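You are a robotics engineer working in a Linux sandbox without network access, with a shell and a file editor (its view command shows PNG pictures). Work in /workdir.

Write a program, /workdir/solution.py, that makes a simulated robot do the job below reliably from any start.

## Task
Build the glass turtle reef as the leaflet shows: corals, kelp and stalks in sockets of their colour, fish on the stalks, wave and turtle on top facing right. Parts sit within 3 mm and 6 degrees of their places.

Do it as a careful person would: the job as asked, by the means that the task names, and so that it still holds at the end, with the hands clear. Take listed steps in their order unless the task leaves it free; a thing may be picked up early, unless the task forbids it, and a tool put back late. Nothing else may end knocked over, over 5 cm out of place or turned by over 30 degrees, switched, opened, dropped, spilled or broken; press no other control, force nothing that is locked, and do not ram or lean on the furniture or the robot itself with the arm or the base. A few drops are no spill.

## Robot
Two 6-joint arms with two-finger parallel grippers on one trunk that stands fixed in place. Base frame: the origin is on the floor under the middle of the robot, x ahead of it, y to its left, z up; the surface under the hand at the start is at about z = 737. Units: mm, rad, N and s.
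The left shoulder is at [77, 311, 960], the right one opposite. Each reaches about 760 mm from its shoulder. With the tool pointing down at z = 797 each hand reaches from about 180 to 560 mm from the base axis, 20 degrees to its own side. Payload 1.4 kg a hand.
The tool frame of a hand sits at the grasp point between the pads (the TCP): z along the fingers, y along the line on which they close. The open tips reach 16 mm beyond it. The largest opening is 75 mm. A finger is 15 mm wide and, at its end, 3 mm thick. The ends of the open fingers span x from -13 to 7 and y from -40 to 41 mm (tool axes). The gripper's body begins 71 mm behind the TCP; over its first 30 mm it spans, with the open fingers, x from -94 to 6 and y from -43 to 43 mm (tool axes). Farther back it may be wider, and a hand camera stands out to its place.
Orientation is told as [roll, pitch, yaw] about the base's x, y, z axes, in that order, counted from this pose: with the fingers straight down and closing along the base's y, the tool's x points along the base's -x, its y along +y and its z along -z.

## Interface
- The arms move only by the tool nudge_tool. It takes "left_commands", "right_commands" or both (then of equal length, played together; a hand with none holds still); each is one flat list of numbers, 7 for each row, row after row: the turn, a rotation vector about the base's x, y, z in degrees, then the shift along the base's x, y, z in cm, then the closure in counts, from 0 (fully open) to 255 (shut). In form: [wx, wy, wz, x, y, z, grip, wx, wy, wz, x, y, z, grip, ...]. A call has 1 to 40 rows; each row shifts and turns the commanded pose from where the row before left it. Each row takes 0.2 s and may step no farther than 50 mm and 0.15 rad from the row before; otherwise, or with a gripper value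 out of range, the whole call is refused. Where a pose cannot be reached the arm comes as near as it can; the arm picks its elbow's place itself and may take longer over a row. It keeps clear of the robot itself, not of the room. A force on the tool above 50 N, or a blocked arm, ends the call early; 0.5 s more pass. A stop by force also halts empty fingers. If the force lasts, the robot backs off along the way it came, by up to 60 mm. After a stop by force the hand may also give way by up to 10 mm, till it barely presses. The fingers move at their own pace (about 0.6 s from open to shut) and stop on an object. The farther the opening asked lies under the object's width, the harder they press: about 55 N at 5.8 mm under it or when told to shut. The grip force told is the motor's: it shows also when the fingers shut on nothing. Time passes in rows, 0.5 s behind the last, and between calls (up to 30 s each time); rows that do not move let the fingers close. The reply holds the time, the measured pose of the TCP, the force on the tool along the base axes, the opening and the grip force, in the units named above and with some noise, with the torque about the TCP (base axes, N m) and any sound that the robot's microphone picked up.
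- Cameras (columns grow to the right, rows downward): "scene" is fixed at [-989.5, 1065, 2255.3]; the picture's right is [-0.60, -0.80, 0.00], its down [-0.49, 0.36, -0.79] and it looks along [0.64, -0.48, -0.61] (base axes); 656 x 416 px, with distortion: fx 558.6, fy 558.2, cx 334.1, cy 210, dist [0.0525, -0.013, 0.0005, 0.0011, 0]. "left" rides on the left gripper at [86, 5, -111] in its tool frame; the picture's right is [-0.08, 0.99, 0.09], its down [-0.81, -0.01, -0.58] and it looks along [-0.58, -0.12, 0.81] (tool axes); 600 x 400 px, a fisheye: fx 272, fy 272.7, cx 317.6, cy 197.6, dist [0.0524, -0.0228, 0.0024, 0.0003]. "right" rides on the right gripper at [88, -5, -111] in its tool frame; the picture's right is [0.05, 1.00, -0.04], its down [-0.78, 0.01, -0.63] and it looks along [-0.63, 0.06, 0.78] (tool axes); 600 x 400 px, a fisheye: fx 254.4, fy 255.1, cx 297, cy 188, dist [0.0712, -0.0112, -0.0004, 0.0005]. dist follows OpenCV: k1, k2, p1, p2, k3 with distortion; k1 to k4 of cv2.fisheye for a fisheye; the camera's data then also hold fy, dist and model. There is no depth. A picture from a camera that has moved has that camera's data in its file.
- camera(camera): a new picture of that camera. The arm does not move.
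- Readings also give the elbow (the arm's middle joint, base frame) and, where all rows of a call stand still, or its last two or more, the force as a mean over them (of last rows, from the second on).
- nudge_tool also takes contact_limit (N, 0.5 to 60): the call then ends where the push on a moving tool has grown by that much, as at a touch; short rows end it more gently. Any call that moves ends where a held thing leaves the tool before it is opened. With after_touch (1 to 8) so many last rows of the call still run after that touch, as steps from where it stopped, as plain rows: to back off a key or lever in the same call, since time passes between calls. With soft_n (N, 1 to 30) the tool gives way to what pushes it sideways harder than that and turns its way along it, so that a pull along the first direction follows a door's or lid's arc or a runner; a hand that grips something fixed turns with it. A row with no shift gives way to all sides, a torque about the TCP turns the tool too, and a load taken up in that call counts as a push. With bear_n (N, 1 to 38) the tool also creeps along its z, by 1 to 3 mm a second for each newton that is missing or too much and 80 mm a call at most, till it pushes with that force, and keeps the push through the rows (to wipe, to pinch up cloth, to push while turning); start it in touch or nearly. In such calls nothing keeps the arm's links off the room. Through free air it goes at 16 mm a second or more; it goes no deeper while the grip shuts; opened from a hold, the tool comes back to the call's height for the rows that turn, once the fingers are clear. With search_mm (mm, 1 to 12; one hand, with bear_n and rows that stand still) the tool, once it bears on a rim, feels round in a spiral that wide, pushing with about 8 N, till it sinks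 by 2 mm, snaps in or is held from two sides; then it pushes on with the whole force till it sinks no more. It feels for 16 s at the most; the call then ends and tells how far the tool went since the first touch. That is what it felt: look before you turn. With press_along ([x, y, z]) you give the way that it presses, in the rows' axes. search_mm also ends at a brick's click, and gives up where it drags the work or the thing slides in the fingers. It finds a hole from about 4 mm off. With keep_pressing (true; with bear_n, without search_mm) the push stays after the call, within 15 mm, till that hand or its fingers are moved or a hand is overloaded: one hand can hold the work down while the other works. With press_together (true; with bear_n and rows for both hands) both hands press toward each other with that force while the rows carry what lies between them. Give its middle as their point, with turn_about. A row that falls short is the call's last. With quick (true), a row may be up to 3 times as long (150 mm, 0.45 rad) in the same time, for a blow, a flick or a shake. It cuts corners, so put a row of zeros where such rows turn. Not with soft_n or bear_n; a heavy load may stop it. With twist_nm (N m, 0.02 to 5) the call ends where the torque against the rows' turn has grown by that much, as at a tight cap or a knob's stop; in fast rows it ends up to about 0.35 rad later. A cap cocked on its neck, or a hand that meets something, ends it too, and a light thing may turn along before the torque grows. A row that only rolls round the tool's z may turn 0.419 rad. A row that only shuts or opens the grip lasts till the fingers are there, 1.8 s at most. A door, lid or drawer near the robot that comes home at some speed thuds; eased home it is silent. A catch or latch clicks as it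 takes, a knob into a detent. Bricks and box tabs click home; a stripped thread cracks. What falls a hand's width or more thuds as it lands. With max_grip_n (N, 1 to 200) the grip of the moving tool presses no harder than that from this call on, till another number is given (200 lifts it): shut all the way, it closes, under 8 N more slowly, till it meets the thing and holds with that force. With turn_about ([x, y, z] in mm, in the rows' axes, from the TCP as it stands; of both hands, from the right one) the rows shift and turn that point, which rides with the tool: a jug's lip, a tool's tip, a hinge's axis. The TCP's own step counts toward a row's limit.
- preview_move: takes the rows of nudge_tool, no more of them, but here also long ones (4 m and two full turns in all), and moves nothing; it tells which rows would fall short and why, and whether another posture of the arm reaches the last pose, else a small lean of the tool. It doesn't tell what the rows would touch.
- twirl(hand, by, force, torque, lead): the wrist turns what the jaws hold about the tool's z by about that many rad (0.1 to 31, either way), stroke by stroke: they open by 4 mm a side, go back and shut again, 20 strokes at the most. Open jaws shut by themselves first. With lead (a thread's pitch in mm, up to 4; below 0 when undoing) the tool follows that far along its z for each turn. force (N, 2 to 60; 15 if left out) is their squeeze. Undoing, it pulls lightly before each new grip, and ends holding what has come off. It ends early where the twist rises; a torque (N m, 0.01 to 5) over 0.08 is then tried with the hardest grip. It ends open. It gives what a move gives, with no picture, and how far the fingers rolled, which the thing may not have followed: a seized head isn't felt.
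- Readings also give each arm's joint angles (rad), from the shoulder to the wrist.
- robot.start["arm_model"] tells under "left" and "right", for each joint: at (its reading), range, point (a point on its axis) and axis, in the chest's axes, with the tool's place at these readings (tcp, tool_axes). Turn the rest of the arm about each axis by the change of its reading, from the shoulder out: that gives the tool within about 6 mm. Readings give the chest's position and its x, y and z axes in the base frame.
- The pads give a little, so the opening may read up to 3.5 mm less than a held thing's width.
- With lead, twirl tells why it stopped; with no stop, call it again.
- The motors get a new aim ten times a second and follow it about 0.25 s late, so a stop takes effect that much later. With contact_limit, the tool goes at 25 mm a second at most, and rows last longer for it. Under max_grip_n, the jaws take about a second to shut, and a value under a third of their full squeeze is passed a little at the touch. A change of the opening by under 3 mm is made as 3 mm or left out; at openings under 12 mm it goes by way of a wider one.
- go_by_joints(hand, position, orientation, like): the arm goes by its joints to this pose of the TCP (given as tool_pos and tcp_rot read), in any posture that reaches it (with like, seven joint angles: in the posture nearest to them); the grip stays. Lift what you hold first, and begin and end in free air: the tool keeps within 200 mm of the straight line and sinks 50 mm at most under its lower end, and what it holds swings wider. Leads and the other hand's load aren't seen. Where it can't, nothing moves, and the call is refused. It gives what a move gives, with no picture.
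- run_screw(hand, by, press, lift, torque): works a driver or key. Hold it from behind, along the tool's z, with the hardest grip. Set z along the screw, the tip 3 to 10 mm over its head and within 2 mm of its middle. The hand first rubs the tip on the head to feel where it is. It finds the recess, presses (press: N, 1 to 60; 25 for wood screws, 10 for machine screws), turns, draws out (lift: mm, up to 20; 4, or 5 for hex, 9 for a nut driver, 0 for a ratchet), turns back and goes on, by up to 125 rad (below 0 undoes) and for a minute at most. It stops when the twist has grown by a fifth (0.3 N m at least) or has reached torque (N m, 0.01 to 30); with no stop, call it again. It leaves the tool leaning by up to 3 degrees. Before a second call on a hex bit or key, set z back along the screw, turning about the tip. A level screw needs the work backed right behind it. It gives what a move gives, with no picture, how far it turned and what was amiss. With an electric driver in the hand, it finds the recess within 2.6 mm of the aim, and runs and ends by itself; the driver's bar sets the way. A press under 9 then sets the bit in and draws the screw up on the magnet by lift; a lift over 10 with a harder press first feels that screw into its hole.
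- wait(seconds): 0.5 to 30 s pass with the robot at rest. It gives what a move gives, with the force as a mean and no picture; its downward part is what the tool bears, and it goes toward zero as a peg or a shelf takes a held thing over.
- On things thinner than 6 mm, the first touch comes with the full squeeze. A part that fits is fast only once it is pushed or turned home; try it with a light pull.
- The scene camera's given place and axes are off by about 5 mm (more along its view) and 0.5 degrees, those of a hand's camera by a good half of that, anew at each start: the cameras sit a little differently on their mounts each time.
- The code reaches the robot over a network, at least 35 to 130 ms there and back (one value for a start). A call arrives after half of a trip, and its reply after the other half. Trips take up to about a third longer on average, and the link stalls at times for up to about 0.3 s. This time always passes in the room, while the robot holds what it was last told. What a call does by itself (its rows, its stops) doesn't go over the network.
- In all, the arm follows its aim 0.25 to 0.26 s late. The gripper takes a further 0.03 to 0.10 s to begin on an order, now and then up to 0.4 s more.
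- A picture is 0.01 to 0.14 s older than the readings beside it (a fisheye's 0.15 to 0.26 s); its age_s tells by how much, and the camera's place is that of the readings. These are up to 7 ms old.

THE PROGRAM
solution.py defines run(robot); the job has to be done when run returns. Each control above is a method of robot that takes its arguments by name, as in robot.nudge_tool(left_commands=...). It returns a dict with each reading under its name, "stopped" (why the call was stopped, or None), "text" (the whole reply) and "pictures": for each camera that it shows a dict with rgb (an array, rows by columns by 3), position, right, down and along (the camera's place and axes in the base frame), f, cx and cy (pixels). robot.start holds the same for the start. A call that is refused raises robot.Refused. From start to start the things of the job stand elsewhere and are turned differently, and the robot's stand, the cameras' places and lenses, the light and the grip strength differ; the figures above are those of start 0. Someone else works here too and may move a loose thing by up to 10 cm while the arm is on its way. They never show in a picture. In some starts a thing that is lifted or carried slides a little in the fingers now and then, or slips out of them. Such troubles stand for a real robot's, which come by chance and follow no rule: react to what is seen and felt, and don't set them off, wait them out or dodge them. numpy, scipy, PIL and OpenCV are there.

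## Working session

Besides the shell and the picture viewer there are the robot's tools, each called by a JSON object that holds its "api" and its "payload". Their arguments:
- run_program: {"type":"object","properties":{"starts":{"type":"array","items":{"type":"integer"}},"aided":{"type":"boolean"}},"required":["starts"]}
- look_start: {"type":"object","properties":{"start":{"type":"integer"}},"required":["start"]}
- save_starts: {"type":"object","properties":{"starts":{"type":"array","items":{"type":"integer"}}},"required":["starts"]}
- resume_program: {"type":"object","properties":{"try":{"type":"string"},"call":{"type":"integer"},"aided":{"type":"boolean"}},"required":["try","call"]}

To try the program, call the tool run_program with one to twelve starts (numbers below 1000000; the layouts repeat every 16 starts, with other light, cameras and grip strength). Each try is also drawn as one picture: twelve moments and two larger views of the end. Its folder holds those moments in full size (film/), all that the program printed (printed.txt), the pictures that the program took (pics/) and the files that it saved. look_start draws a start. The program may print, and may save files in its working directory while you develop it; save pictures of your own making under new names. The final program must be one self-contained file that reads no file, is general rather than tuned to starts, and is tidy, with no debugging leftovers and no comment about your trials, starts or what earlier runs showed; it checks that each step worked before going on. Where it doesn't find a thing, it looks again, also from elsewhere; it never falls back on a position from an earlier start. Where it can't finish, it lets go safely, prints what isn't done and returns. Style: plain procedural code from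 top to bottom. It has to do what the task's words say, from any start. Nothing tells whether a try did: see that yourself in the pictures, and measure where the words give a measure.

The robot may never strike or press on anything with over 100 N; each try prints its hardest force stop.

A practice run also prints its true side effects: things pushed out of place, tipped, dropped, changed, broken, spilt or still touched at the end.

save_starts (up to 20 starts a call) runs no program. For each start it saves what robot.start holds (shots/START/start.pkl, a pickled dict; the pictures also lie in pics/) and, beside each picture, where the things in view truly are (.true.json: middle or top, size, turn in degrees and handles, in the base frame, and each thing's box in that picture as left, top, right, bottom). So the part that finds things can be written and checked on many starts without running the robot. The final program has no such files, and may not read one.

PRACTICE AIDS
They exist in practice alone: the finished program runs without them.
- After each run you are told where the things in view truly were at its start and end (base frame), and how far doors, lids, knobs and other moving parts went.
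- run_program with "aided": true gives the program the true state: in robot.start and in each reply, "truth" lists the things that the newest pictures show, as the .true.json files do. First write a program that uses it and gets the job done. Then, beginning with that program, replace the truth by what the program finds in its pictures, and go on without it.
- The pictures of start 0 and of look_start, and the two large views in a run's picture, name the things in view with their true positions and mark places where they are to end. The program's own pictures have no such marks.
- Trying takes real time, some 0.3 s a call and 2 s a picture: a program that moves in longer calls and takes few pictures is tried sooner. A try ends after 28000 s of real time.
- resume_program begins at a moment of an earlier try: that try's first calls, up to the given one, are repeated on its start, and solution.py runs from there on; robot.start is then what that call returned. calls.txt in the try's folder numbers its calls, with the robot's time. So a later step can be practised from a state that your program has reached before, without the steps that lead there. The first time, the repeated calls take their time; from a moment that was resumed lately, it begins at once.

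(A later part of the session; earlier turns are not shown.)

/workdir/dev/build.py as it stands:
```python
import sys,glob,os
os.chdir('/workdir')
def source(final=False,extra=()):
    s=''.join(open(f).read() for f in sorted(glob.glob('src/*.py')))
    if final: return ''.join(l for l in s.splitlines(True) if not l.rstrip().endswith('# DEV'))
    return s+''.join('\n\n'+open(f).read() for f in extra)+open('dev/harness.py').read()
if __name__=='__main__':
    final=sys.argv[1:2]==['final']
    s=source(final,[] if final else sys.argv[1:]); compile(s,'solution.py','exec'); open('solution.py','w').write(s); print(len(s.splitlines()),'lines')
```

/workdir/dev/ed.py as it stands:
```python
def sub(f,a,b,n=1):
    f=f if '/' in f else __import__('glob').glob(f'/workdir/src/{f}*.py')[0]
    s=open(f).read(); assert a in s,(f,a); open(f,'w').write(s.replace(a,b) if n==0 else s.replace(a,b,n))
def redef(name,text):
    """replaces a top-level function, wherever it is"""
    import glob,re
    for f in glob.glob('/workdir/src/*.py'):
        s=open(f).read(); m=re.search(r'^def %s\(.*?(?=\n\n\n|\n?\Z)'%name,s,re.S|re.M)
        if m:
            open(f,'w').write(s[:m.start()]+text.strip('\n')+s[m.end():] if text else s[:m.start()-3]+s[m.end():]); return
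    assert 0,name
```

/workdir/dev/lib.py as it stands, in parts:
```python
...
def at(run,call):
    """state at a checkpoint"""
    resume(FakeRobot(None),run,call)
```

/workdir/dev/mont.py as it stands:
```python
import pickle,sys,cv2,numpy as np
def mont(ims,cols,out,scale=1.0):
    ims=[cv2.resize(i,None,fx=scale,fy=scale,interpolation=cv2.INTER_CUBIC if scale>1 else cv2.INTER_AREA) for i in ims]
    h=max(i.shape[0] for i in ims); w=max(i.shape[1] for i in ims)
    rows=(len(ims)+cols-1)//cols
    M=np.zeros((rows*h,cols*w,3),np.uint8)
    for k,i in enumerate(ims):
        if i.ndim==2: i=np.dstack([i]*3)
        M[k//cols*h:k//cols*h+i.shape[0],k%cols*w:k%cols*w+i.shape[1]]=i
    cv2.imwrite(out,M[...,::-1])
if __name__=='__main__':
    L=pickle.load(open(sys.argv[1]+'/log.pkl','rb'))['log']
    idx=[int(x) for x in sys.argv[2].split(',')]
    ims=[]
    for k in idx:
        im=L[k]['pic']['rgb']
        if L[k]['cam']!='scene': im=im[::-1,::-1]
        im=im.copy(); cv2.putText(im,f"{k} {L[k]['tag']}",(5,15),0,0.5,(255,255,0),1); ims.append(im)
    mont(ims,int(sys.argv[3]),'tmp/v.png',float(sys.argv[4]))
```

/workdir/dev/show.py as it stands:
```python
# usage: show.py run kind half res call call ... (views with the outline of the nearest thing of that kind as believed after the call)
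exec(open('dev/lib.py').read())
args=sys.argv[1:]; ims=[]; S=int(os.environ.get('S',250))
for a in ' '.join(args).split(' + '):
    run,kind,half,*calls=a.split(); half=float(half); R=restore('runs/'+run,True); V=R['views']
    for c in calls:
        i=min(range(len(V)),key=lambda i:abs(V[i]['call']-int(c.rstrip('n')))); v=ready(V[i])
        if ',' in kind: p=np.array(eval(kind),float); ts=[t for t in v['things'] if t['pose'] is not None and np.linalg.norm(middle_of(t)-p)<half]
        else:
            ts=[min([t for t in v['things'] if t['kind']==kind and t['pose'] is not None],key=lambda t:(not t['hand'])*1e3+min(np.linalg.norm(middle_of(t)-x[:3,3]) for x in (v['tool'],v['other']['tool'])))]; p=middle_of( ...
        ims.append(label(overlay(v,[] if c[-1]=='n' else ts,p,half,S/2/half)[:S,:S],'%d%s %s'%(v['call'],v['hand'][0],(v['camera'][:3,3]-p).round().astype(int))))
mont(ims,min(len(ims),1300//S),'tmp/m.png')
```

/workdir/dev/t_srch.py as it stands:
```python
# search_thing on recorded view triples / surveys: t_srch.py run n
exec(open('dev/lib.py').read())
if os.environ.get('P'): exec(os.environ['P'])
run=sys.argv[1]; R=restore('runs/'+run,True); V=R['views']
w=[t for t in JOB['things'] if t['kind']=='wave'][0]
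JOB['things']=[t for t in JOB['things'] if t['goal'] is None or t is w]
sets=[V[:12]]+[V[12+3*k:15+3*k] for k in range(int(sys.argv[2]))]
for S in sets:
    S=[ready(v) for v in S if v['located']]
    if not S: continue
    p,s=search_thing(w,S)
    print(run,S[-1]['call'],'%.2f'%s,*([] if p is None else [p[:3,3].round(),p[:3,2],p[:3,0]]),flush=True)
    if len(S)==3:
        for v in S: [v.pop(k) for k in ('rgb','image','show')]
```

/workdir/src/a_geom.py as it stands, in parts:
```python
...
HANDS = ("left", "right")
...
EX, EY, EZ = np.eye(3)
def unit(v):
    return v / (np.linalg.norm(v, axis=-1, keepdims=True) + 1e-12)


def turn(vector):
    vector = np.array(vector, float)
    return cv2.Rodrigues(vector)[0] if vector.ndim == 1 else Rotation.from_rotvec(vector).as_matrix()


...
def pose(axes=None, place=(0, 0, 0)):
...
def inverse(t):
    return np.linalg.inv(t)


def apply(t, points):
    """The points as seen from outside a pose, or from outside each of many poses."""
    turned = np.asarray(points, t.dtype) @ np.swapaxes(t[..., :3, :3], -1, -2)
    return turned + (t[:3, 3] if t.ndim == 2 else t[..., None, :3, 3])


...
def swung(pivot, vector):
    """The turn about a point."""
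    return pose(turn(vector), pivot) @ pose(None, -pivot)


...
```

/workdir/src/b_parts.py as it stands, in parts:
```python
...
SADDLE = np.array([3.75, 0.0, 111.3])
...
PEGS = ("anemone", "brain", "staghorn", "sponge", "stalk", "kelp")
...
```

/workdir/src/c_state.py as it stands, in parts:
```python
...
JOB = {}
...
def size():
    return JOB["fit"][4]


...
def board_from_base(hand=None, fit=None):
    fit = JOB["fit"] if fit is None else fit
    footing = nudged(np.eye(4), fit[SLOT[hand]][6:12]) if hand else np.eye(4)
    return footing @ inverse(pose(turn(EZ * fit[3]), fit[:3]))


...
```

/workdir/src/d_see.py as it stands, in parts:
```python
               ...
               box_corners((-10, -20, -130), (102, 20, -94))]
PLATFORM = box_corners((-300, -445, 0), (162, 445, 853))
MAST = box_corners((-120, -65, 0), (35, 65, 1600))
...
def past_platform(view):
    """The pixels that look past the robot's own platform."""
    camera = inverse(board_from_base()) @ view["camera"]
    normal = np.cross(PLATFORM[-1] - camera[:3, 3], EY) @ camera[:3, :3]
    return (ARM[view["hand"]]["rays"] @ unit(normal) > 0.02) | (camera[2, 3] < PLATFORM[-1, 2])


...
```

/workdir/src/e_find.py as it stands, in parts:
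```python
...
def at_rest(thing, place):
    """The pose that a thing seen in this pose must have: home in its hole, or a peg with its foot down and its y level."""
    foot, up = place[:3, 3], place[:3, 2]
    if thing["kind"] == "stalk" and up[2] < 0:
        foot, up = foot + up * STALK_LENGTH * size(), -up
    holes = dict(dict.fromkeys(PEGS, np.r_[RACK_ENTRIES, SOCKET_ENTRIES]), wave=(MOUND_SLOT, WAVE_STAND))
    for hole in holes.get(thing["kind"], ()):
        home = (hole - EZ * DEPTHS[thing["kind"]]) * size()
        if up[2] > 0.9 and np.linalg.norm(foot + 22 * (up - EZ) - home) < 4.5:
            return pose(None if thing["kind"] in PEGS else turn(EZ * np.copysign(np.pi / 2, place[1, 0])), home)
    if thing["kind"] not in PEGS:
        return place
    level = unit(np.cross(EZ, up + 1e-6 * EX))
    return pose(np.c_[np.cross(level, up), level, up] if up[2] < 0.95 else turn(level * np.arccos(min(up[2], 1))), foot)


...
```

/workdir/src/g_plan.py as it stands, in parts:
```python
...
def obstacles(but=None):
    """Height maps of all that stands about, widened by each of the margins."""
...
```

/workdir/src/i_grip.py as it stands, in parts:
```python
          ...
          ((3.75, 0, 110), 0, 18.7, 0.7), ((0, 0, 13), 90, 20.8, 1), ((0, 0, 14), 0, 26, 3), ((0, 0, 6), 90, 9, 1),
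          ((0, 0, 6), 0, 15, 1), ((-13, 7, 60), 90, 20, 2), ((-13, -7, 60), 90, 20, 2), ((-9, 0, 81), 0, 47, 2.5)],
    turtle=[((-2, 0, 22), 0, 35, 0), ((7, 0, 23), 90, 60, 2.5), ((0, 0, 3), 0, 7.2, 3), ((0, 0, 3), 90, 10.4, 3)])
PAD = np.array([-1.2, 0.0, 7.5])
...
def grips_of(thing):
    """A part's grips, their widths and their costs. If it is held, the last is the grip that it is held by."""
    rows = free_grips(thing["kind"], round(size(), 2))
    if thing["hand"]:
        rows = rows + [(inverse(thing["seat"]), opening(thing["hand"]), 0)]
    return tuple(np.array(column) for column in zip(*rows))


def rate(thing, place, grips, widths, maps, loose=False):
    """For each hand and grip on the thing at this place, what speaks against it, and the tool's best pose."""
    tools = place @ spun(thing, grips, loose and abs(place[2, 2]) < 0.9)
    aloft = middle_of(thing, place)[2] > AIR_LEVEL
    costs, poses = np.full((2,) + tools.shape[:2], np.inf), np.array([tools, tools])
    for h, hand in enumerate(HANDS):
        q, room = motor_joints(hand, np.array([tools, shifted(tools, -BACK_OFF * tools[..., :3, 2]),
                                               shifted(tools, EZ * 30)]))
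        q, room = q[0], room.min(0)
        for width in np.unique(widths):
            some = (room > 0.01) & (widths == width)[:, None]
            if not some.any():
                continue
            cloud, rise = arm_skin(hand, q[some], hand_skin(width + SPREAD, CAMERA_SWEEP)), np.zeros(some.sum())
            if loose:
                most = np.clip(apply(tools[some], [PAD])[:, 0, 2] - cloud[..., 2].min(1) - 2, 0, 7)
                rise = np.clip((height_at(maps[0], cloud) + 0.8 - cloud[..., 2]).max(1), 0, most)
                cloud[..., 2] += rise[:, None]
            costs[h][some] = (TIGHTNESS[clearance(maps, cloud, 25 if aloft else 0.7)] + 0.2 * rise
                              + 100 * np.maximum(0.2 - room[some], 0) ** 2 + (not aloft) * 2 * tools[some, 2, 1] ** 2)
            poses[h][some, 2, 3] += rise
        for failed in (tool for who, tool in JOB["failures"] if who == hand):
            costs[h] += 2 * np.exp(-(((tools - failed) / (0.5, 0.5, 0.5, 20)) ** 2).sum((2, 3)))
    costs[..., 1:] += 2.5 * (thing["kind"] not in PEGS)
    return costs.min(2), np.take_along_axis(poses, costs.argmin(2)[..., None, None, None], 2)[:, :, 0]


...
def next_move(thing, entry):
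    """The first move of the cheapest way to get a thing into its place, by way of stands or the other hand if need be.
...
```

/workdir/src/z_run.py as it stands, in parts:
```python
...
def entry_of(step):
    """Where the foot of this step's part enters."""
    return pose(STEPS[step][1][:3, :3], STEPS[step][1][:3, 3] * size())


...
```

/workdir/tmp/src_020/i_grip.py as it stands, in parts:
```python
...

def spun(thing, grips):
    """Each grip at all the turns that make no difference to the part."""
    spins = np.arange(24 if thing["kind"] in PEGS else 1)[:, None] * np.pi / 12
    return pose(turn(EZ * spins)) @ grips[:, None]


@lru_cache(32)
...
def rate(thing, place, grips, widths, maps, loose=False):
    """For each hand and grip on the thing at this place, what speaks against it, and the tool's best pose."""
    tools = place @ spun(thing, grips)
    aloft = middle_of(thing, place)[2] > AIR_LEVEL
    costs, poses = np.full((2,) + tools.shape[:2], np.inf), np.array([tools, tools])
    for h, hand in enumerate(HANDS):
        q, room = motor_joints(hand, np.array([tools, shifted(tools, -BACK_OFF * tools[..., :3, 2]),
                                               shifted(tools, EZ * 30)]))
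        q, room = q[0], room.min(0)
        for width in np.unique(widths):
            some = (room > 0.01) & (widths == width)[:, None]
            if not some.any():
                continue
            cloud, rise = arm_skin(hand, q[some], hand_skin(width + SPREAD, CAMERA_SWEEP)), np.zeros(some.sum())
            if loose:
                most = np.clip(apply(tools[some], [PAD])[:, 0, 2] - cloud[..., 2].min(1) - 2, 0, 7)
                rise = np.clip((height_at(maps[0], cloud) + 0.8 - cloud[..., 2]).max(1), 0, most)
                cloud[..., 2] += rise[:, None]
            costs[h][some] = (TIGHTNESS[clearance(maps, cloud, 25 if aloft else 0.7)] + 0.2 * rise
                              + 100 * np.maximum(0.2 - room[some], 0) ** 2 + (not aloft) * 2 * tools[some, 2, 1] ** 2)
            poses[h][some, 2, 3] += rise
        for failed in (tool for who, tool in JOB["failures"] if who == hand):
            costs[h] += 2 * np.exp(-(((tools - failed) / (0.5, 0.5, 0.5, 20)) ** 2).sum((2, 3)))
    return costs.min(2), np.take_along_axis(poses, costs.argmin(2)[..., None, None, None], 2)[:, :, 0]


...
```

View /workdir/tmp/m.png

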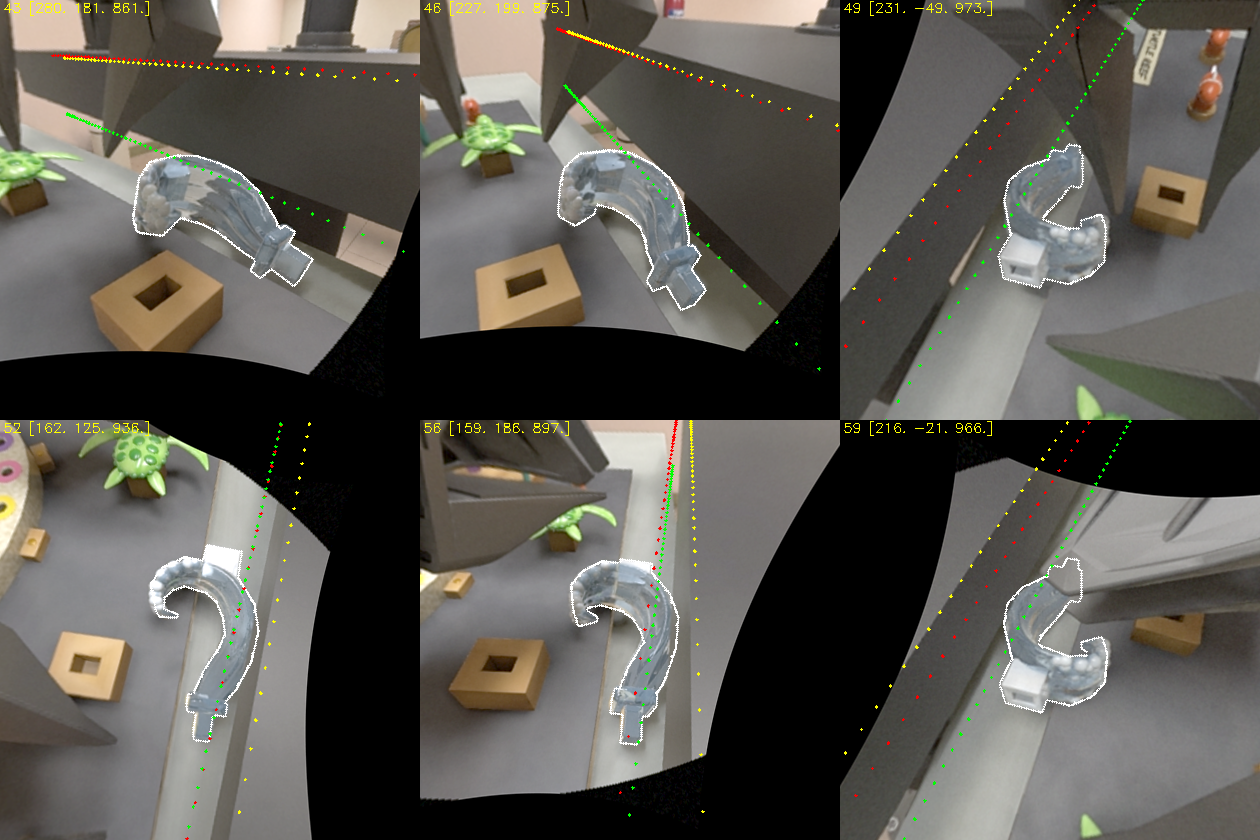

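```bash
cd /workdir; cat > tmp/e1.py <<'EOF'
exec(open('dev/ed.py').read())
sub('d_','(162, 445, 853)','(153, 445, 858)')
sub('d_','@ unit(normal) > 0.02','@ unit(normal) > 0.03')
EOF
python3 tmp/e1.py; export OMP_NUM_THREADS=1; cat > tmp/t.py <<'EOF'
exec(open('dev/lib.py').read())
import time
for run,c,p in (('021_start77',42,None),('022_start93',43,None),('022_start109',43,([-216,104,5],[-0.08,-0.99,0.14],[0.97,-0.05,0.24]))):
    at(run,c)
    w=[t for t in JOB['things'] if t['kind']=='wave'][0]
    if p: z=unit(np.array(p[1])); y=unit(np.cross(z,p[2])); w['pose']=pose(np.c_[np.cross(y,z),y,z],p[0])
    g,wd,own=grips_of(w); maps=obstacles(w)
    c,T=rate(w,w['pose'],g,wd,maps,True); print(run)
    for h,k in np.argwhere(np.isfinite(c)):
        print(HANDS[h],k,'%.1f'%(c[h,k]+own[k]),apply(g[k],PAD),wd[k].round(),'z',T[h,k][:3,2],'y',T[h,k][:3,1])
EOF
(python3 dev/t_srch.py 022_start93 12 > tmp/a.txt 2>&1 &  python3 dev/t_srch.py 022_start109 1 > tmp/b.txt 2>&1; python3 tmp/t.py >> tmp/b.txt; wait); cat tmp/a.txt tmp/b.txt
```

```text
022_start93 40 0.70 [-220.  112.    0.] [-0.01 -0.98  0.21] [0.99 0.02 0.15]
022_start93 49 0.53 [-216.  113.    2.] [-0.09 -0.98  0.17] [ 0.98 -0.06  0.18]
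022_start93 59 0.62 [-221.  112.    1.] [ 0.01 -0.98  0.21] [0.99 0.04 0.13]
022_start93 69 0.71 [-220.  111.   -1.] [-0.01 -0.98  0.22] [0.99 0.02 0.14]
022_start93 78 0.64 [-220.  112.    0.] [ 0.   -0.98  0.21] [0.99 0.03 0.12]
022_start93 87 0.72 [-221.  111.   -1.] [ 0.01 -0.98  0.21] [0.99 0.03 0.13]
022_start93 96 0.66 [-220.  111.   -1.] [-0.01 -0.98  0.22] [0.99 0.02 0.14]
022_start93 109 0.61 [-220.  112.   -1.] [-0.   -0.98  0.21] [0.99 0.03 0.14]
022_start93 120 0.60 [-221.  111.   -0.] [ 0.   -0.98  0.21] [0.99 0.03 0.14]
022_start93 129 0.00
022_start93 138 0.67 [-220.  111.   -0.] [-0.01 -0.98  0.21] [0.99 0.02 0.13]
022_start93 147 0.63 [-220.  112.    0.] [-0.   -0.98  0.21] [0.99 0.03 0.13]
022_start93 156 0.64 [-221.  112.   -1.] [ 0.   -0.98  0.21] [0.99 0.04 0.15]
022_start109 40 0.60 [-216.  104.    5.] [-0.08 -0.99  0.14] [ 0.97 -0.04  0.24]
022_start109 51 0.59 [-216.  105.    4.] [-0.07 -0.98  0.16] [ 0.97 -0.03  0.23]
021_start77
left 21 4.1 [  3.83   0.   112.2 ] 22.0 z [-0.28  0.19 -0.94] y [ 0.94  0.23 -0.24]
left 22 3.5 [  3.83   0.   112.2 ] 22.0 z [-0.24 -0.06 -0.97] y [ 0.95  0.17 -0.24]
left 23 3.5 [  3.83   0.   112.2 ] 22.0 z [-0.19 -0.31 -0.93] y [ 0.97  0.11 -0.24]
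right 4 3.7 [  3.83   0.   112.2 ] 22.0 z [-0.32  0.42 -0.85] y [-0.93 -0.29  0.21]
right 5 2.2 [  3.83   0.   112.2 ] 22.0 z [-0.13  0.68 -0.72] y [-0.98 -0.18  0.01]
022_start93
022_start109
```

```bash
cd /workdir; cat > tmp/t.py <<'EOF'
exec(open('dev/lib.py').read())
for run,c,p in (('022_start93',43,None),('022_start109',43,([-216,104,5],[-0.08,-0.99,0.14],[0.97,-0.05,0.24]))):
    at(run,c)
    w=[t for t in JOB['things'] if t['kind']=='wave'][0]
    if p: z=unit(np.array(p[1])); y=unit(np.cross(z,p[2])); w['pose']=pose(np.c_[np.cross(y,z),y,z],p[0])
    g,wd,own=grips_of(w); maps=obstacles(w); print(run,apply(inverse(board_from_base())@w['pose'],SADDLE*size()))
    for r in (0.3,0.4,0.5,0.6,0.75):
        spun=lambda thing,grips,lying: grips[:, None] @ swung(PAD, np.outer((0, r, -r), EX))
        c,T=rate(w,w['pose'],g,wd,maps,True)
        for h,k in np.argwhere(np.isfinite(c)):
            print(r,HANDS[h],k,'%.1f'%(c[h,k]+own[k]),apply(g[k],PAD),wd[k].round(),'z',T[h,k][:3,2],'y',T[h,k][:3,1],'rise %.1f'%(apply(T[h,k],PAD)-apply(w['pose']@g[k],PAD))[2])
EOF
OMP_NUM_THREADS=1 python3 tmp/t.py
```

```text
022_start93 [180.77  22.14 786.35]
0.3 right 5 7.9 [  3.83   0.   112.2 ] 22.0 z [-0.23  0.7  -0.68] y [-0.97 -0.24  0.07] rise 7.0
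0.4 left 21 5.3 [  3.83   0.   112.2 ] 22.0 z [-0.28  0.27 -0.92] y [ 0.96  0.14 -0.24] rise 0.0
0.4 left 22 6.5 [  3.83   0.   112.2 ] 22.0 z [-0.26  0.03 -0.96] y [ 0.96  0.04 -0.26] rise -0.0
0.4 left 23 6.1 [  3.83   0.   112.2 ] 22.0 z [-0.26 -0.21 -0.94] y [ 0.97 -0.06 -0.25] rise 0.0
0.4 right 4 4.9 [  3.83   0.   112.2 ] 22.0 z [-0.29  0.48 -0.82] y [-0.95 -0.24  0.2 ] rise 0.0
0.4 right 5 4.8 [  3.83   0.   112.2 ] 22.0 z [-0.32  0.67 -0.67] y [-0.94 -0.31  0.14] rise 0.0
0.4 right 38 12.4 [  3.83   0.   112.2 ] 19.0 z [-0.59  0.53 -0.61] y [-0.4   0.46  0.79] rise 6.6
0.5 left 21 5.7 [  3.83   0.   112.2 ] 22.0 z [-0.37  0.25 -0.89] y [ 0.93  0.17 -0.34] rise 0.0
0.5 left 22 4.8 [  3.83   0.   112.2 ] 22.0 z [-0.36  0.02 -0.93] y [ 0.93  0.05 -0.36] rise -0.0
0.5 left 23 4.4 [  3.83   0.   112.2 ] 22.0 z [-0.35 -0.2  -0.91] y [ 0.94 -0.08 -0.35] rise -0.0
0.5 left 61 7.2 [  3.82   0.   112.2 ] 19.0 z [-0.8  -0.13 -0.58] y [ 0.6  -0.18 -0.78] rise 0.0
0.5 right 4 5.0 [  3.83   0.   112.2 ] 22.0 z [-0.39  0.46 -0.8 ] y [-0.92 -0.28  0.28] rise 0.0
0.5 right 38 5.3 [  3.83   0.   112.2 ] 19.0 z [-0.55  0.48 -0.68] y [-0.46  0.51  0.73] rise 0.0
0.6 left 21 8.5 [  3.83   0.   112.2 ] 22.0 z [-0.46  0.23 -0.86] y [ 0.89  0.19 -0.42] rise 0.0
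0.6 left 22 4.9 [  3.83   0.   112.2 ] 22.0 z [-0.45  0.02 -0.89] y [ 0.89  0.05 -0.45] rise -0.0
0.6 left 23 4.6 [  3.83   0.   112.2 ] 22.0 z [-0.45 -0.19 -0.87] y [ 0.9  -0.1  -0.43] rise 0.0
0.6 left 37 8.7 [  3.83   0.   109.14] 19.0 z [-0.71  0.06 -0.7 ] y [ 0.65 -0.31 -0.69] rise -0.0
0.6 left 60 9.0 [  3.83   0.   112.2 ] 19.0 z [-0.71  0.06 -0.7 ] y [ 0.65 -0.31 -0.69] rise 0.0
0.6 left 61 4.7 [  3.82   0.   112.2 ] 19.0 z [-0.74 -0.15 -0.66] y [ 0.67 -0.16 -0.72] rise -0.0
0.6 right 4 5.1 [  3.83   0.   112.2 ] 22.0 z [-0.48  0.43 -0.77] y [-0.87 -0.33  0.36] rise 0.0
0.6 right 38 5.1 [  3.83   0.   112.2 ] 19.0 z [-0.5   0.43 -0.75] y [-0.51  0.56  0.66] rise 0.0
0.75 left 22 5.2 [  3.83   0.   112.2 ] 22.0 z [-0.58  0.01 -0.82] y [ 0.82  0.05 -0.58] rise -0.0
0.75 left 23 4.8 [  3.83   0.   112.2 ] 22.0 z [-0.57 -0.18 -0.8 ] y [ 0.82 -0.13 -0.56] rise 0.0
0.75 left 36 6.6 [  3.83   0.   109.14] 19.0 z [-0.53  0.19 -0.82] y [ 0.68 -0.47 -0.55] rise 0.0
0.75 left 37 4.5 [  3.83   0.   109.14] 19.0 z [-0.61  0.02 -0.8 ] y [ 0.75 -0.31 -0.58] rise 0.0
0.75 left 38 6.5 [  3.83   0.   112.2 ] 19.0 z [-0.42  0.34 -0.84] y [-0.58  0.62  0.54] rise 0.0
0.75 left 59 6.6 [  3.83   0.   112.2 ] 19.0 z [-0.53  0.19 -0.82] y [ 0.68 -0.47 -0.55] rise 0.0
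0.75 left 60 4.6 [  3.83   0.   112.2 ] 19.0 z [-0.61  0.02 -0.8 ] y [ 0.75 -0.31 -0.58] rise 0.0
0.75 left 61 4.4 [  3.82   0.   112.2 ] 19.0 z [-0.63 -0.17 -0.76] y [ 0.78 -0.14 -0.62] rise -0.0
0.75 right 4 4.5 [  3.83   0.   112.2 ] 22.0 z [-0.6   0.37 -0.7 ] y [-0.79 -0.39  0.47] rise 0.0
0.75 right 24 6.0 [  3.82   0.   109.14] 19.0 z [-0.09  0.54 -0.84] y [-0.27  0.8   0.54] rise 6.7
0.75 right 38 4.8 [  3.83   0.   112.2 ] 19.0 z [-0.42  0.34 -0.84] y [-0.58  0.62  0.54] rise 0.0
0.75 right 39 4.7 [  3.83   0.   112.2 ] 19.0 z [-0.27  0.46 -0.85] y [-0.44  0.72  0.53] rise 0.0
0.75 right 40 5.7 [  3.82   0.   112.2 ] 19.0 z [-0.09  0.54 -0.84] y [-0.27  0.8   0.54] rise 6.1
022_start109 [178.43  11.76 781.05]
0.5 left 21 11.4 [  3.86   0.   113.3 ] 22.0 z [-0.26  0.34 -0.91] y [ 0.97  0.13 -0.22] rise 0.0
0.5 left 22 9.9 [  3.86   0.   113.3 ] 22.0 z [-0.25  0.11 -0.96] y [ 0.97  0.01 -0.25] rise 2.3
0.5 left 23 9.5 [  3.86   0.   113.3 ] 22.0 z [-0.26 -0.11 -0.96] y [ 0.96 -0.11 -0.25] rise 1.8
0.5 left 64 11.9 [  3.86   0.   113.3 ] 19.0 z [-0.74 -0.03 -0.67] y [ 0.67 -0.16 -0.73] rise 0.0
0.5 right 4 9.7 [  3.86   0.   113.3 ] 22.0 z [-0.27  0.54 -0.8 ] y [-0.96 -0.24  0.16] rise -0.0
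0.5 right 5 6.5 [  3.86   0.   113.3 ] 22.0 z [-0.3   0.7  -0.64] y [-0.94 -0.33  0.08] rise 0.0
0.6 left 21 10.6 [  3.86   0.   113.3 ] 22.0 z [-0.35  0.32 -0.88] y [ 0.94  0.17 -0.31] rise 3.6
0.6 left 22 4.7 [  3.86   0.   113.3 ] 22.0 z [-0.35  0.11 -0.93] y [ 0.94  0.02 -0.35] rise -0.0
0.6 left 23 4.4 [  3.86   0.   113.3 ] 22.0 z [-0.36 -0.1  -0.93] y [ 0.93 -0.12 -0.35] rise 0.0
0.6 left 40 8.9 [  3.86   0.   110.21] 19.0 z [-0.63  0.16 -0.76] y [ 0.71 -0.3  -0.64] rise 0.0
0.6 left 64 4.5 [  3.86   0.   113.3 ] 19.0 z [-0.67 -0.05 -0.74] y [ 0.74 -0.15 -0.66] rise 0.0
0.6 right 4 4.9 [  3.86   0.   113.3 ] 22.0 z [-0.37  0.51 -0.78] y [-0.92 -0.3   0.24] rise 0.0
0.6 right 41 6.3 [  3.86   0.   113.3 ] 19.0 z [-0.39  0.51 -0.76] y [-0.55  0.54  0.64] rise 2.3
0.75 left 22 5.0 [  3.86   0.   113.3 ] 22.0 z [-0.48  0.11 -0.87] y [ 0.88  0.04 -0.48] rise 0.0
0.75 left 23 4.7 [  3.86   0.   113.3 ] 22.0 z [-0.49 -0.08 -0.87] y [ 0.87 -0.14 -0.48] rise 0.0
0.75 left 40 5.1 [  3.86   0.   110.21] 19.0 z [-0.51  0.11 -0.85] y [ 0.79 -0.32 -0.52] rise 0.0
0.75 left 41 11.7 [  3.86   0.   113.3 ] 19.0 z [-0.3   0.43 -0.85] y [-0.6   0.61  0.52] rise 4.4
0.75 left 63 5.2 [  3.86   0.   113.3 ] 19.0 z [-0.51  0.11 -0.85] y [ 0.79 -0.32 -0.52] rise 0.0
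0.75 left 64 5.0 [  3.86   0.   113.3 ] 19.0 z [-0.55 -0.07 -0.83] y [ 0.83 -0.14 -0.54] rise 0.0
0.75 right 4 5.1 [  3.86   0.   113.3 ] 22.0 z [-0.5   0.46 -0.73] y [-0.86 -0.37  0.36] rise -0.0
0.75 right 41 8.2 [  3.86   0.   113.3 ] 19.0 z [-0.3   0.43 -0.85] y [-0.6   0.61  0.52] rise 4.4
```

```bash
cd /workdir; cat > tmp/e1.py <<'EOF'
exec(open('dev/ed.py').read())
redef('spun','''
def spun(thing, grips):
    """Each grip at all the turns that make no difference to the part."""
    spins = np.arange(24 if thing["kind"] in PEGS else 1)[:, None] * np.pi / 12
    return pose(turn(EZ * spins)) @ grips[:, None]
''')
sub('i_','tools = place @ spun(thing, grips, loose and abs(place[2, 2]) < 0.9)','tools = place @ spun(thing, grips)')
sub('i_','''    costs[..., 1:] += 2.5 * (thing["kind"] not in PEGS)
''','')
sub('j_','''    if thing["kind"] not in PEGS:
        seat = swung(PAD, np.cross(seat[:3, :3] @ np.round(hold[:3, 1]), EY)) @ seat
''','')
sub('i_','''((-9, 0, 81), 0, 47, 2.5)],''','''((-9, 0, 81), 0, 47, 2.5),
          ((3.75, 0, 109), 49, 28.3, 4), ((3.75, 0, 109), -49, 28.3, 4)],''')
EOF
python3 tmp/e1.py; cat > tmp/t.py <<'EOF'
exec(open('dev/lib.py').read())
import time
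for run,c,p in (('021_start77',42,None),('022_start93',43,None),('022_start109',43,([-216,104,5],[-0.08,-0.99,0.14],[0.97,-0.05,0.24]))):
    at(run,c)
    w=[t for t in JOB['things'] if t['kind']=='wave'][0]
    if p: z=unit(np.array(p[1])); y=unit(np.cross(z,p[2])); w['pose']=pose(np.c_[np.cross(y,z),y,z],p[0])
    g,wd,own=grips_of(w); maps=obstacles(w)
    c,T=rate(w,w['pose'],g,wd,maps,True); print(run)
    for h,k in np.argwhere(np.isfinite(c)):
        print(HANDS[h],k,'%.1f'%(c[h,k]+own[k]),apply(g[k],PAD),wd[k].round(),'z',T[h,k][:3,2],'y',T[h,k][:3,1])
    t=time.time(); m=next_move(w,entry_of(18)); print(m[0],m[1]['hand'],m[1]['width'],time.time()-t)
EOF
OMP_NUM_THREADS=1 python3 tmp/t.py; for s in 80 84 85 95; do dev/ev runs/022_start$s | grep -v "PLAN" | cut -c1-150 | grep -E "==|FAIL|HELD|TAP|STEP|DROP|TAKE"; done; grep -c PREVIEW runs/022*/notes.txt; cat dev/st
```

```text
021_start77
left 21 4.8 [  3.83   0.   112.2 ] 22.0 z [-0.05  0.23 -0.97] y [ 0.98  0.18 -0.01]
left 217 5.6 [  3.82   0.   111.18] 29.0 z [-0.64 -0.07 -0.77] y [ 0.77 -0.04 -0.64]
left 218 5.1 [  3.83   0.   111.18] 29.0 z [-0.61 -0.32 -0.72] y [ 0.77 -0.04 -0.64]
right 4 4.1 [  3.83   0.   112.2 ] 22.0 z [-0.09  0.47 -0.88] y [-0.98 -0.18  0.01]
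right 5 2.2 [  3.83   0.   112.2 ] 22.0 z [-0.13  0.68 -0.72] y [-0.98 -0.18  0.01]
right 200 5.9 [  3.83   0.   111.18] 29.0 z [-0.56  0.44 -0.71] y [-0.77  0.04  0.64]
right 201 6.1 [  3.83   0.   111.18] 29.0 z [-0.46  0.66 -0.6 ] y [-0.77  0.04  0.64]
10.546111307874677 right 28.866 1.8113670349121094
022_start93
left 217 8.3 [  3.82   0.   111.18] 29.0 z [-0.53  0.08 -0.85] y [ 0.84 -0.12 -0.53]
left 218 7.8 [  3.83   0.   111.18] 29.0 z [-0.55 -0.18 -0.82] y [ 0.84 -0.12 -0.53]
right 200 8.7 [  3.83   0.   111.18] 29.0 z [-0.38  0.56 -0.73] y [-0.84  0.12  0.53]
right 201 11.7 [  3.83   0.   111.18] 29.0 z [-0.27  0.75 -0.6 ] y [-0.84  0.12  0.53]
13.272786274879424 right 28.866 1.8138933181762695
022_start109
left 219 8.1 [  3.86   0.   112.27] 29.0 z [-0.43  0.17 -0.89] y [ 0.88 -0.13 -0.45]
left 220 7.6 [  3.86   0.   112.27] 29.0 z [-0.46 -0.09 -0.88] y [ 0.88 -0.13 -0.45]
right 201 11.4 [  3.86   0.   112.27] 29.0 z [-0.27  0.64 -0.72] y [-0.88  0.13  0.45]
16.14556611023351 right 29.149 1.8466224670410156
== runs/022_start80
[54] FAILED wave right
[72] TAKE wave right gap 20.7 of 20.2 lean 25 [-13.13 7.07 60.6]
[84] HELD wave 3 share 0.75 sd 0.2 [-1.73 -2.17 0.52 2.92 0.59 1.77]
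[93] TAKE wave left gap 21.8 of 21.4 lean 56 [3.79 0. 111.1]
[110] HELD wave 3 share 0.56 sd 0.2 [0.3 -0.76 0.91 1.01 0.38 0.49]
[124] TAP wave 0 [0.33 0.15 1.93] [-0.71 0.48 -15.23] [-0.4, -0.9, 6.2]
[129] STEP 18 True
[139] TAKE turtle left gap 35.4 of 35.4 lean 31 [-2.02 0. 22.22]
[148] HELD turtle 2 share 0.70 sd 0.2 [0.81 -0.3 0.06 0.03 0.4 -1.01]
[158] TAP turtle 0 [-0.05 -0.12 1.13] [-0.38 -1.98 -12.79] [1.2, 1.1, 6.5]
[163] STEP 19 True
== runs/022_start84
[55] TAKE wave right gap 22.0 of 20.6 lean 79 [2.33 0.28 12.5]
[69] HELD wave 3 share 0.34 sd 0.2 [0.16 -5.01 -0.17 -1.02 12.99 -3.41]
[69] FAILED wave left
[81] HELD wave 3 share 0.35 sd 0.3 [8.69 6.18 3.22 -4.51 5.41 -10.09]
[81] FAILED wave left
[93] HELD wave 3 share 0.53 sd 0.2 [-2.82 -0.02 -1.97 -1.61 12.73 -1.01]
[102] TAKE wave left gap 18.8 of 18.5 lean 76 [3.71 0. 105.93]
[117] HELD wave 3 share 0.63 sd 0.2 [0.03 -0.23 1.53 0.72 -2.03 0.4]
[128] TAP wave 0 [-0.46 -0.03 0.54] [-0.32 -0.48 -15.67] [0.7, 3.8, 7.7]
[133] STEP 18 True
[143] TAKE turtle left gap 34.5 of 34.6 lean 46 [-1.98 0. 21.78]
[151] HELD turtle 2 share 0.71 sd 0.2 [-0.29 0.94 -0.03 -0.3 -0.42 -0.28]
[167] TAP turtle 0 [-0.29 -0.52 0.13] [-0.71 -2.66 -13.08] [-0.5, 1.6, 7.5]
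[172] STEP 19 True
== runs/022_start85
[50] TAKE wave right gap 20.4 of 21.0 lean 15 [3.71 0. 108.9]
[65] HELD wave 3 share 0.60 sd 0.4 [-1.43 -3.25 -2.07 -2.73 3.73 -1.65]
[73] TAKE wave left gap 15.0 of 14.8 lean 81 [0. 0. 5.94]
[88] HELD wave 3 share 0.54 sd 0.2 [4.48 0.08 -1.08 0.42 0.89 1.54]
[97] TAKE wave right gap 20.5 of 21.0 lean 50 [3.71 0. 108.9]
[111] HELD wave 3 share 0.65 sd 0.3 [-0.52 0.1 0.62 -0.76 -0.52 0.32]
[120] TAP wave 0 [0.48 0.05 1.26] [1.27 -0.27 -15.01] [1.7, 0.5, 4.8]
[125] STEP 18 True
[133] TAKE turtle right gap 34.6 of 34.6 lean 14 [-1.98 0. 21.78]
[142] HELD turtle 2 share 0.76 sd 0.2 [-0.54 0.56 -0.17 -0.73 -0.47 0.41]
[150] TAP turtle 0 [0.16 -0.01 1.33] [0.67 -0.49 -12.3] [2.4, 1.1, 8.7]
[155] STEP 19 True
== runs/022_start95
[54] TAKE wave left gap 23.2 of 21.2 lean 13 [0. 0. 13.26]
[65] HELD wave 3 share 0.52 sd 0.1 [-0.58 0.28 -0.86 -0.91 -0.67 -0.09]
[75] TAKE wave right gap 21.4 of 21.6 lean 93 [3.83 0. 112.2]
[89] HELD wave 2 share 0.35 sd 0.6 [0.55 0.43 -2.1 -0.35 1.37 0.6]
[89] FAILED wave right
[95] HELD wave 1 share 0.44 sd 0.5 [0.95 -0.83 -0.77 0.53 2.05 0.98]
[109] TAP wave 0 [0.54 0.42 1.71] [4.3 0.53 -15.56] [-2.8, -0.2, 5.9]
[113] STEP 18 True
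[124] TAKE turtle left gap 35.8 of 35.7 lean 31 [-2.04 -0. 22.44]
[132] HELD turtle 2 share 0.66 sd 0.2 [0.17 -0.04 -0.73 -0.51 -0.82 0.42]
[142] TAP turtle 0 [-0.34 -0.09 2.11] [0.4 -1.44 -14.09] [1.8, -0.1, 4.7]
[147] STEP 19 True
runs/022_start109/notes.txt:0
runs/022_start80/notes.txt:0
runs/022_start84/notes.txt:0
runs/022_start85/notes.txt:0
runs/022_start87/notes.txt:1
runs/022_start89/notes.txt:0
runs/022_start93/notes.txt:0
runs/022_start95/notes.txt:0
#!/usr/bin/env python3
# one word per step: step@firstcall:events  (T take, t bad take, H held, h bad held, number taps, c failed confirm, S search, D dropped, X stopped, I inf plan, r no route)
import sys,re
for d in sys.argv[1:]:
    out=[]; cur=''; c0=0; taps=0; kind=''
    for l in open(d+'/notes.txt'):
        m=re.match(r'\[(\d+)\] +(\w+) ?(.*)',l)
        if not m: 
            if 'Error' in l: out.append(l.strip()[:100])
            continue
        c,e,r=m.groups(); ch=''
        if e=='TAP': taps+=1; continue
        if e=='TAKE':
            g,w=map(float,re.search(r'gap (\S+) of (\S+)',r).groups()); ch='T' if abs(g-w)<3.5 else 't'
        elif e=='HELD': ch='H' if float(re.search(r'share (\S+)',r)[1])>=.25 else 'h'
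        elif e=='CONFIRM': ch='' if float(re.search(r'share (\S+)',r)[1])>.25 else 'c'
        elif e=='search': ch='S' if float(re.search(r'share (\S+)',r)[1])>.25 else 's'
        elif e=='DROPPED': ch='D'
        elif e=='PLAN': kind=r.split()[1][:4]; ch='I' if ' inf ' in r else ''
        elif e=='route' and ' inf ' in r: ch='r'
        elif e=='move' and re.search('[a-z]{4} [a-z]{2}',r.split('gap')[1]): ch='X'
        elif e=='real' or e=='CUT': out.append(cur+' '+e+' '+r)
        if (ch or e=='STEP') and taps: cur+=str(taps); taps=0
        cur+=ch
        if e=='STEP':
            cur=re.sub(r'(.{1,3}?)\1{3,}',lambda m:'(%s)x%d'%(m[1],len(m[0])//len(m[1])),cur)
            out.append('.' if cur=='TH1' and 'True' in r else '%s%s@%s:%s%s'%(r.split()[0],kind,c0,cur,'' if 'True' in r else '=FAIL')); cur=''; c0=c
    print(d.split('/')[-1],' '.join(out))
```

```bash
cd /workdir; dev/evr 022_start84 52 70 | cut -c1-200; grep -E "^\[(5[0-9]|6[0-9])\]" runs/022_start84/notes.txt | grep -E "move|look" | cut -c1-170; S=300 python3 dev/show.py 022_start84 wave 80 61 65 69 93 + 022_start87 wave 80 60 63 67 81 + 022_start95 wave 80 85 89 95 113
```

```text
== 022_start84
[55] TAKE wave right gap 22.0 of 20.6 lean 79 [2.33 0.28 12.5]
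[57] move right 9 at [-201.61 82.24 43.59] lag [1.85 1.61 21.34] 2.5 F [-0.2, -0.1, -2.6] gap 9.0 37.5 stopped in row 7 (right han
[57] PLAN 18 wave 4.6 [-212.3 79.8 42.19] ['left', 18.51, ([-119.93, -287.73, 255.37])]
[69] HELD wave 3 0.34 sd 0.2 [0.16 -5.01 -0.17 -1.02 12.99 -3.41]
[69] PLAN 18 wave 5.4 [-121.27 -291.85 249.76] ['left', 18.51, ([-190.54, -145.89, 192.65])]
[51]  move right 9 at [-201.94   85.52   38.88] lag [ 1.35 -1.07 -4.12] 0.5 F [-0.4, 0.5, -0.3] gap 30.5 0.0  
[52]  move right 2 at [-202.13   84.89   35.81] lag [ 1.43 -0.86 -3.63] 0.3 F [-0.1, -1.1, 1.5] gap 30.5 0.0  
[53]  move right 2 at [-200.92   83.56   33.27] lag [ 1.   -0.12 -1.82] 0.1 F [0.2, -1.5, 1.9] gap 30.5 0.0  
[54]  move right 2 at [-200.35   84.32   34.74] lag [ 1.45 -0.69 -2.06] 0.2 F [0.7, -0.5, 0.4] gap 30.5 0.1  
[55]  move right 3 at [-200.35   84.43   33.49] lag [ 1.05 -0.59 -0.76] 0.2 F [-0.6, -0.2, 0.2] gap 22.0 15.7  
[56]  move right 3 at [-200.12   84.16   33.72] lag [ 0.45 -0.29 -0.96] 0.1 F [-0.9, 1.1, -1.1] gap 21.8 41.0  
[57]  move right 9 at [-201.61   82.24   43.59] lag [ 1.85  1.61 21.34] 2.5 F [-0.2, -0.1, -2.6] gap 9.0 37.5 stopped in row 7 (right hand): the held thing left the tool;
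[59]  move right 40 at [-123.07 -274.29  297.59] lag [-3.39  3.39  8.86] 2.6 F [1.6, -0.2, -2.7] gap 8.8 36.7  
[60]  move right 7 at [-129.37 -282.44  251.78] lag [1.72 3.75 5.97] 2.6 F [-0.4, -0.7, -2.4] gap 8.8 36.8  
[61] look right 107/167  [-0.14 -0.04 -0.28  1.27 -0.93  0.24] 
[63]  move left 40 at [-206.47 -165.35  201.37] lag [ 0.98  1.14 -1.29] 0.6 F [-0.2, -1.4, 1.0] gap 34.5 0.0  
[64]  move left 3 at [-206.48 -164.99  200.88] lag [ 0.68  0.44 -0.69] 0.6 F [-0.3, -0.6, 0.3] gap 34.5 0.1  
[65] look left 144/233  [ 0.05 -0.12 -0.22  1.69 -0.97  1.92] 
[67]  move left 40 at [-201.18 -161.24  522.18] lag [ 0.99 -2.39  3.21] 1.2 F [0.5, -1.3, 0.0] gap 34.5 0.0  
[68]  move left 13 at [-177.62 -225.82  319.76] lag [ 1.94 -2.83  2.5 ] 1.0 F [0.1, 0.1, 1.0] gap 34.5 0.0  
[69] look left 45/83  [-0.04 -0.03 -0.31 -0.94 -1.55  0.32] 
```

View /workdir/tmp/m.png

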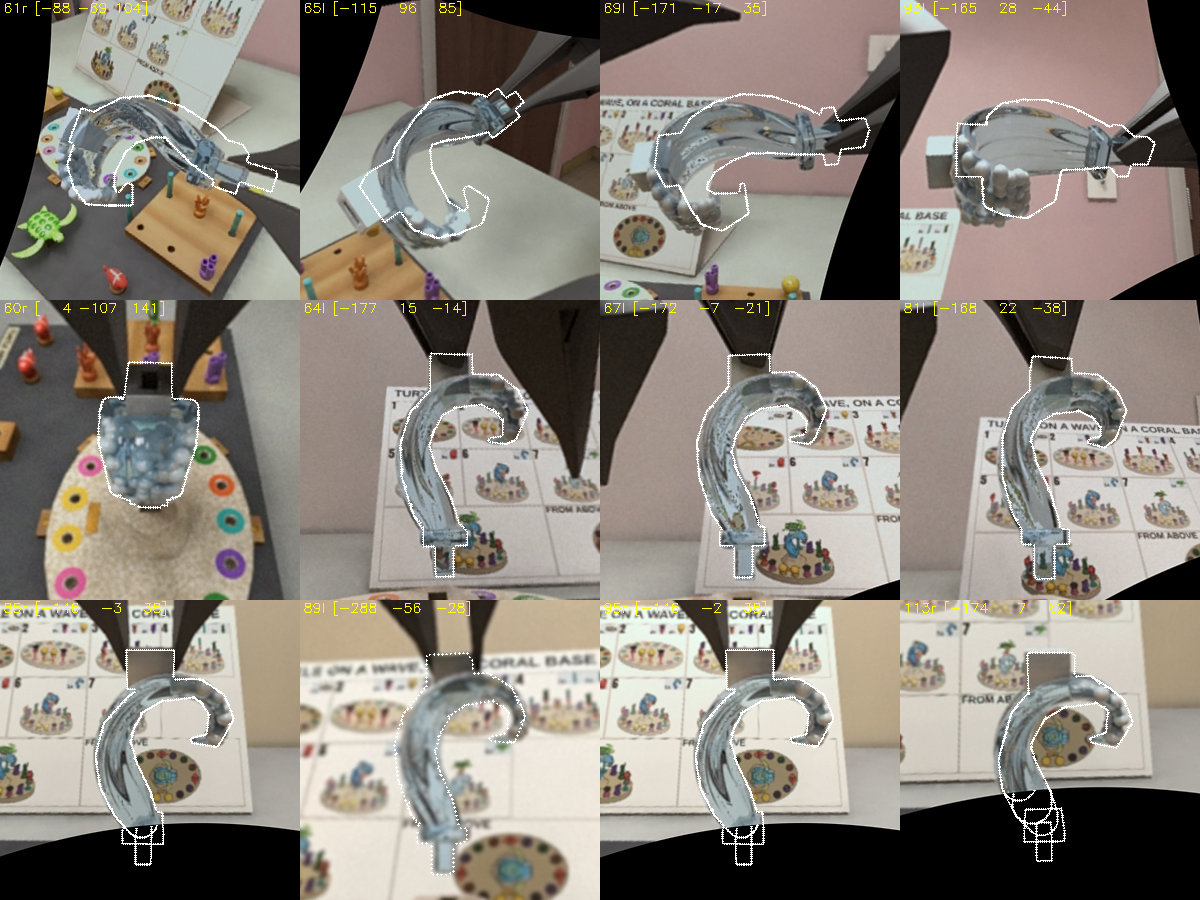

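```bash
cd /workdir; cat > dev/takes <<'EOF'
#!/usr/bin/env python3
# takes KIND runs...: each grip with the gap, later change of gap, and the first HELD correction
import sys,re
kind=sys.argv[1]; rows=[]
for d in sys.argv[2:]:
    L=open(d+'/notes.txt').read().splitlines()
    for i,l in enumerate(L):
        m=re.match(r'\[(\d+)\] TAKE %s (\w+) gap (\S+) of (\S+) lean (\S+) \[(.*)\]'%kind,l)
        if not m: continue
        p=[round(float(x)) for x in m[6].split()]; g=float(m[3]); last=g; out=''
        for k in L[i+1:]:
            a=re.search(r'move %s .* gap (\S+)'%m[2],k)
            if a: last=float(a[1])
            if 'DROPPED' in k: out='DROP'; break
            if 'FAILED' in k: out='FAIL'; break
            a=re.search(r'HELD \w+ \d share (\S+) sd \S+ \[(.*)\]',k)
            if a: v=[float(x) for x in a[2].split()]; out='sh %s rot %.0f d %.0f'%(a[1],sum(x*x for x in v[:3])**.5,sum(x*x for x in v[3:])**.5); break
        rows.append((p[2]//5,float(m[4]),'%s@%s %s w %s gap %+.1f later %+.1f lean %s %s'%(d[5:].replace('start',''),m[1],p,m[4],g-float(m[4]),last-g,m[5],out)))
for r in sorted(rows): print(r[2])
EOF
chmod +x dev/takes; dev/takes wave runs/02[012]*
```

```text
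021_75@53 [0, 0, 6] w 14.8 gap +0.0 later -0.3 lean 10 sh 0.54 rot 2 d 2
022_85@73 [0, 0, 6] w 14.8 gap +0.2 later -0.4 lean 81 sh 0.54 rot 5 d 2
021_78@70 [0, 0, 6] w 15.5 gap +0.0 later +0.0 lean 47 sh 0.56 rot 1 d 2
021_70@69 [0, 0, 13] w 20.4 gap +2.3 later -0.7 lean 82 sh 0.48 rot 1 d 1
022_84@55 [2, 0, 12] w 20.6 gap +1.4 later -13.2 lean 79 sh 0.34 rot 5 d 13
022_95@54 [0, 0, 13] w 21.2 gap +2.0 later -0.3 lean 13 sh 0.52 rot 1 d 1
021_74@51 [0, 0, 14] w 22.0 gap +2.0 later -0.3 lean 13 sh 0.58 rot 1 d 0
021_68@53 [0, 0, 14] w 25.7 gap +0.2 later -0.2 lean 5 sh 0.62 rot 2 d 2
021_65@54 [-13, 7, 58] w 19.4 gap +0.6 later -0.8 lean 24 sh 0.68 rot 4 d 5
022_89@56 [-13, 7, 59] w 19.6 gap +0.1 later -0.2 lean 23 sh 0.60 rot 4 d 6
021_67@55 [-13, 7, 60] w 20.0 gap +0.4 later -0.5 lean 21 sh 0.74 rot 1 d 1
022_80@72 [-13, 7, 61] w 20.2 gap +0.5 later -0.5 lean 25 sh 0.75 rot 3 d 3
021_70@92 [4, 0, 108] w 18.3 gap +0.2 later +0.0 lean 49 sh 0.49 rot 2 d 2
021_66@50 [4, 0, 106] w 18.5 gap +0.2 later -0.2 lean 16 sh 0.48 rot 2 d 3
022_84@102 [4, 0, 106] w 18.5 gap +0.3 later -0.3 lean 76 sh 0.63 rot 2 d 2
021_76@51 [4, 0, 107] w 18.7 gap +0.4 later -0.2 lean 31 sh 0.58 rot 2 d 1
021_65@73 [4, 0, 107] w 20.6 gap -0.2 later -0.4 lean 46 sh 0.64 rot 3 d 2
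021_70@49 [4, 0, 108] w 20.8 gap -0.6 later -0.2 lean 16 sh 0.53 rot 1 d 2
022_89@79 [4, 0, 108] w 20.8 gap -0.4 later -0.4 lean 89 sh 0.55 rot 1 d 2
021_68@75 [4, 0, 109] w 21.0 gap -0.7 later -0.3 lean 53 sh 0.66 rot 2 d 1
021_75@73 [4, 0, 109] w 21.0 gap -0.5 later -0.5 lean 53 sh 0.20 rot 5 d 10
022_85@50 [4, 0, 109] w 21.0 gap -0.6 later -0.2 lean 15 sh 0.60 rot 4 d 5
022_85@97 [4, 0, 109] w 21.0 gap -0.5 later -0.3 lean 50 sh 0.65 rot 1 d 1
021_72@53 [4, 0, 110] w 18.7 gap +0.2 later -0.1 lean 46 sh 0.64 rot 2 d 1
022_87@54 [4, 0, 110] w 18.7 gap +0.3 later -0.1 lean 15 sh 0.36 rot 8 d 9
021_71@52 [4, 0, 111] w 18.9 gap +0.2 later -0.3 lean 14 sh 0.50 rot 1 d 2
021_78@97 [4, 0, 113] w 19.3 gap +0.2 later +0.0 lean 19 sh 0.46 rot 3 d 2
021_67@74 [4, 0, 110] w 21.2 gap -0.4 later -0.2 lean 44 sh 0.53 rot 2 d 1
022_80@93 [4, 0, 111] w 21.4 gap +0.4 later -0.9 lean 56 sh 0.56 rot 1 d 1
022_95@75 [4, 0, 112] w 21.6 gap -0.2 later -0.4 lean 93 sh 0.35 rot 2 d 2
021_78@51 [4, 0, 113] w 21.8 gap -0.1 later -0.6 lean 10 sh 0.48 rot 1 d 1
021_74@72 [4, 0, 117] w 19.8 gap +0.0 later +0.0 lean 35 sh 0.44 rot 3 d 2
```

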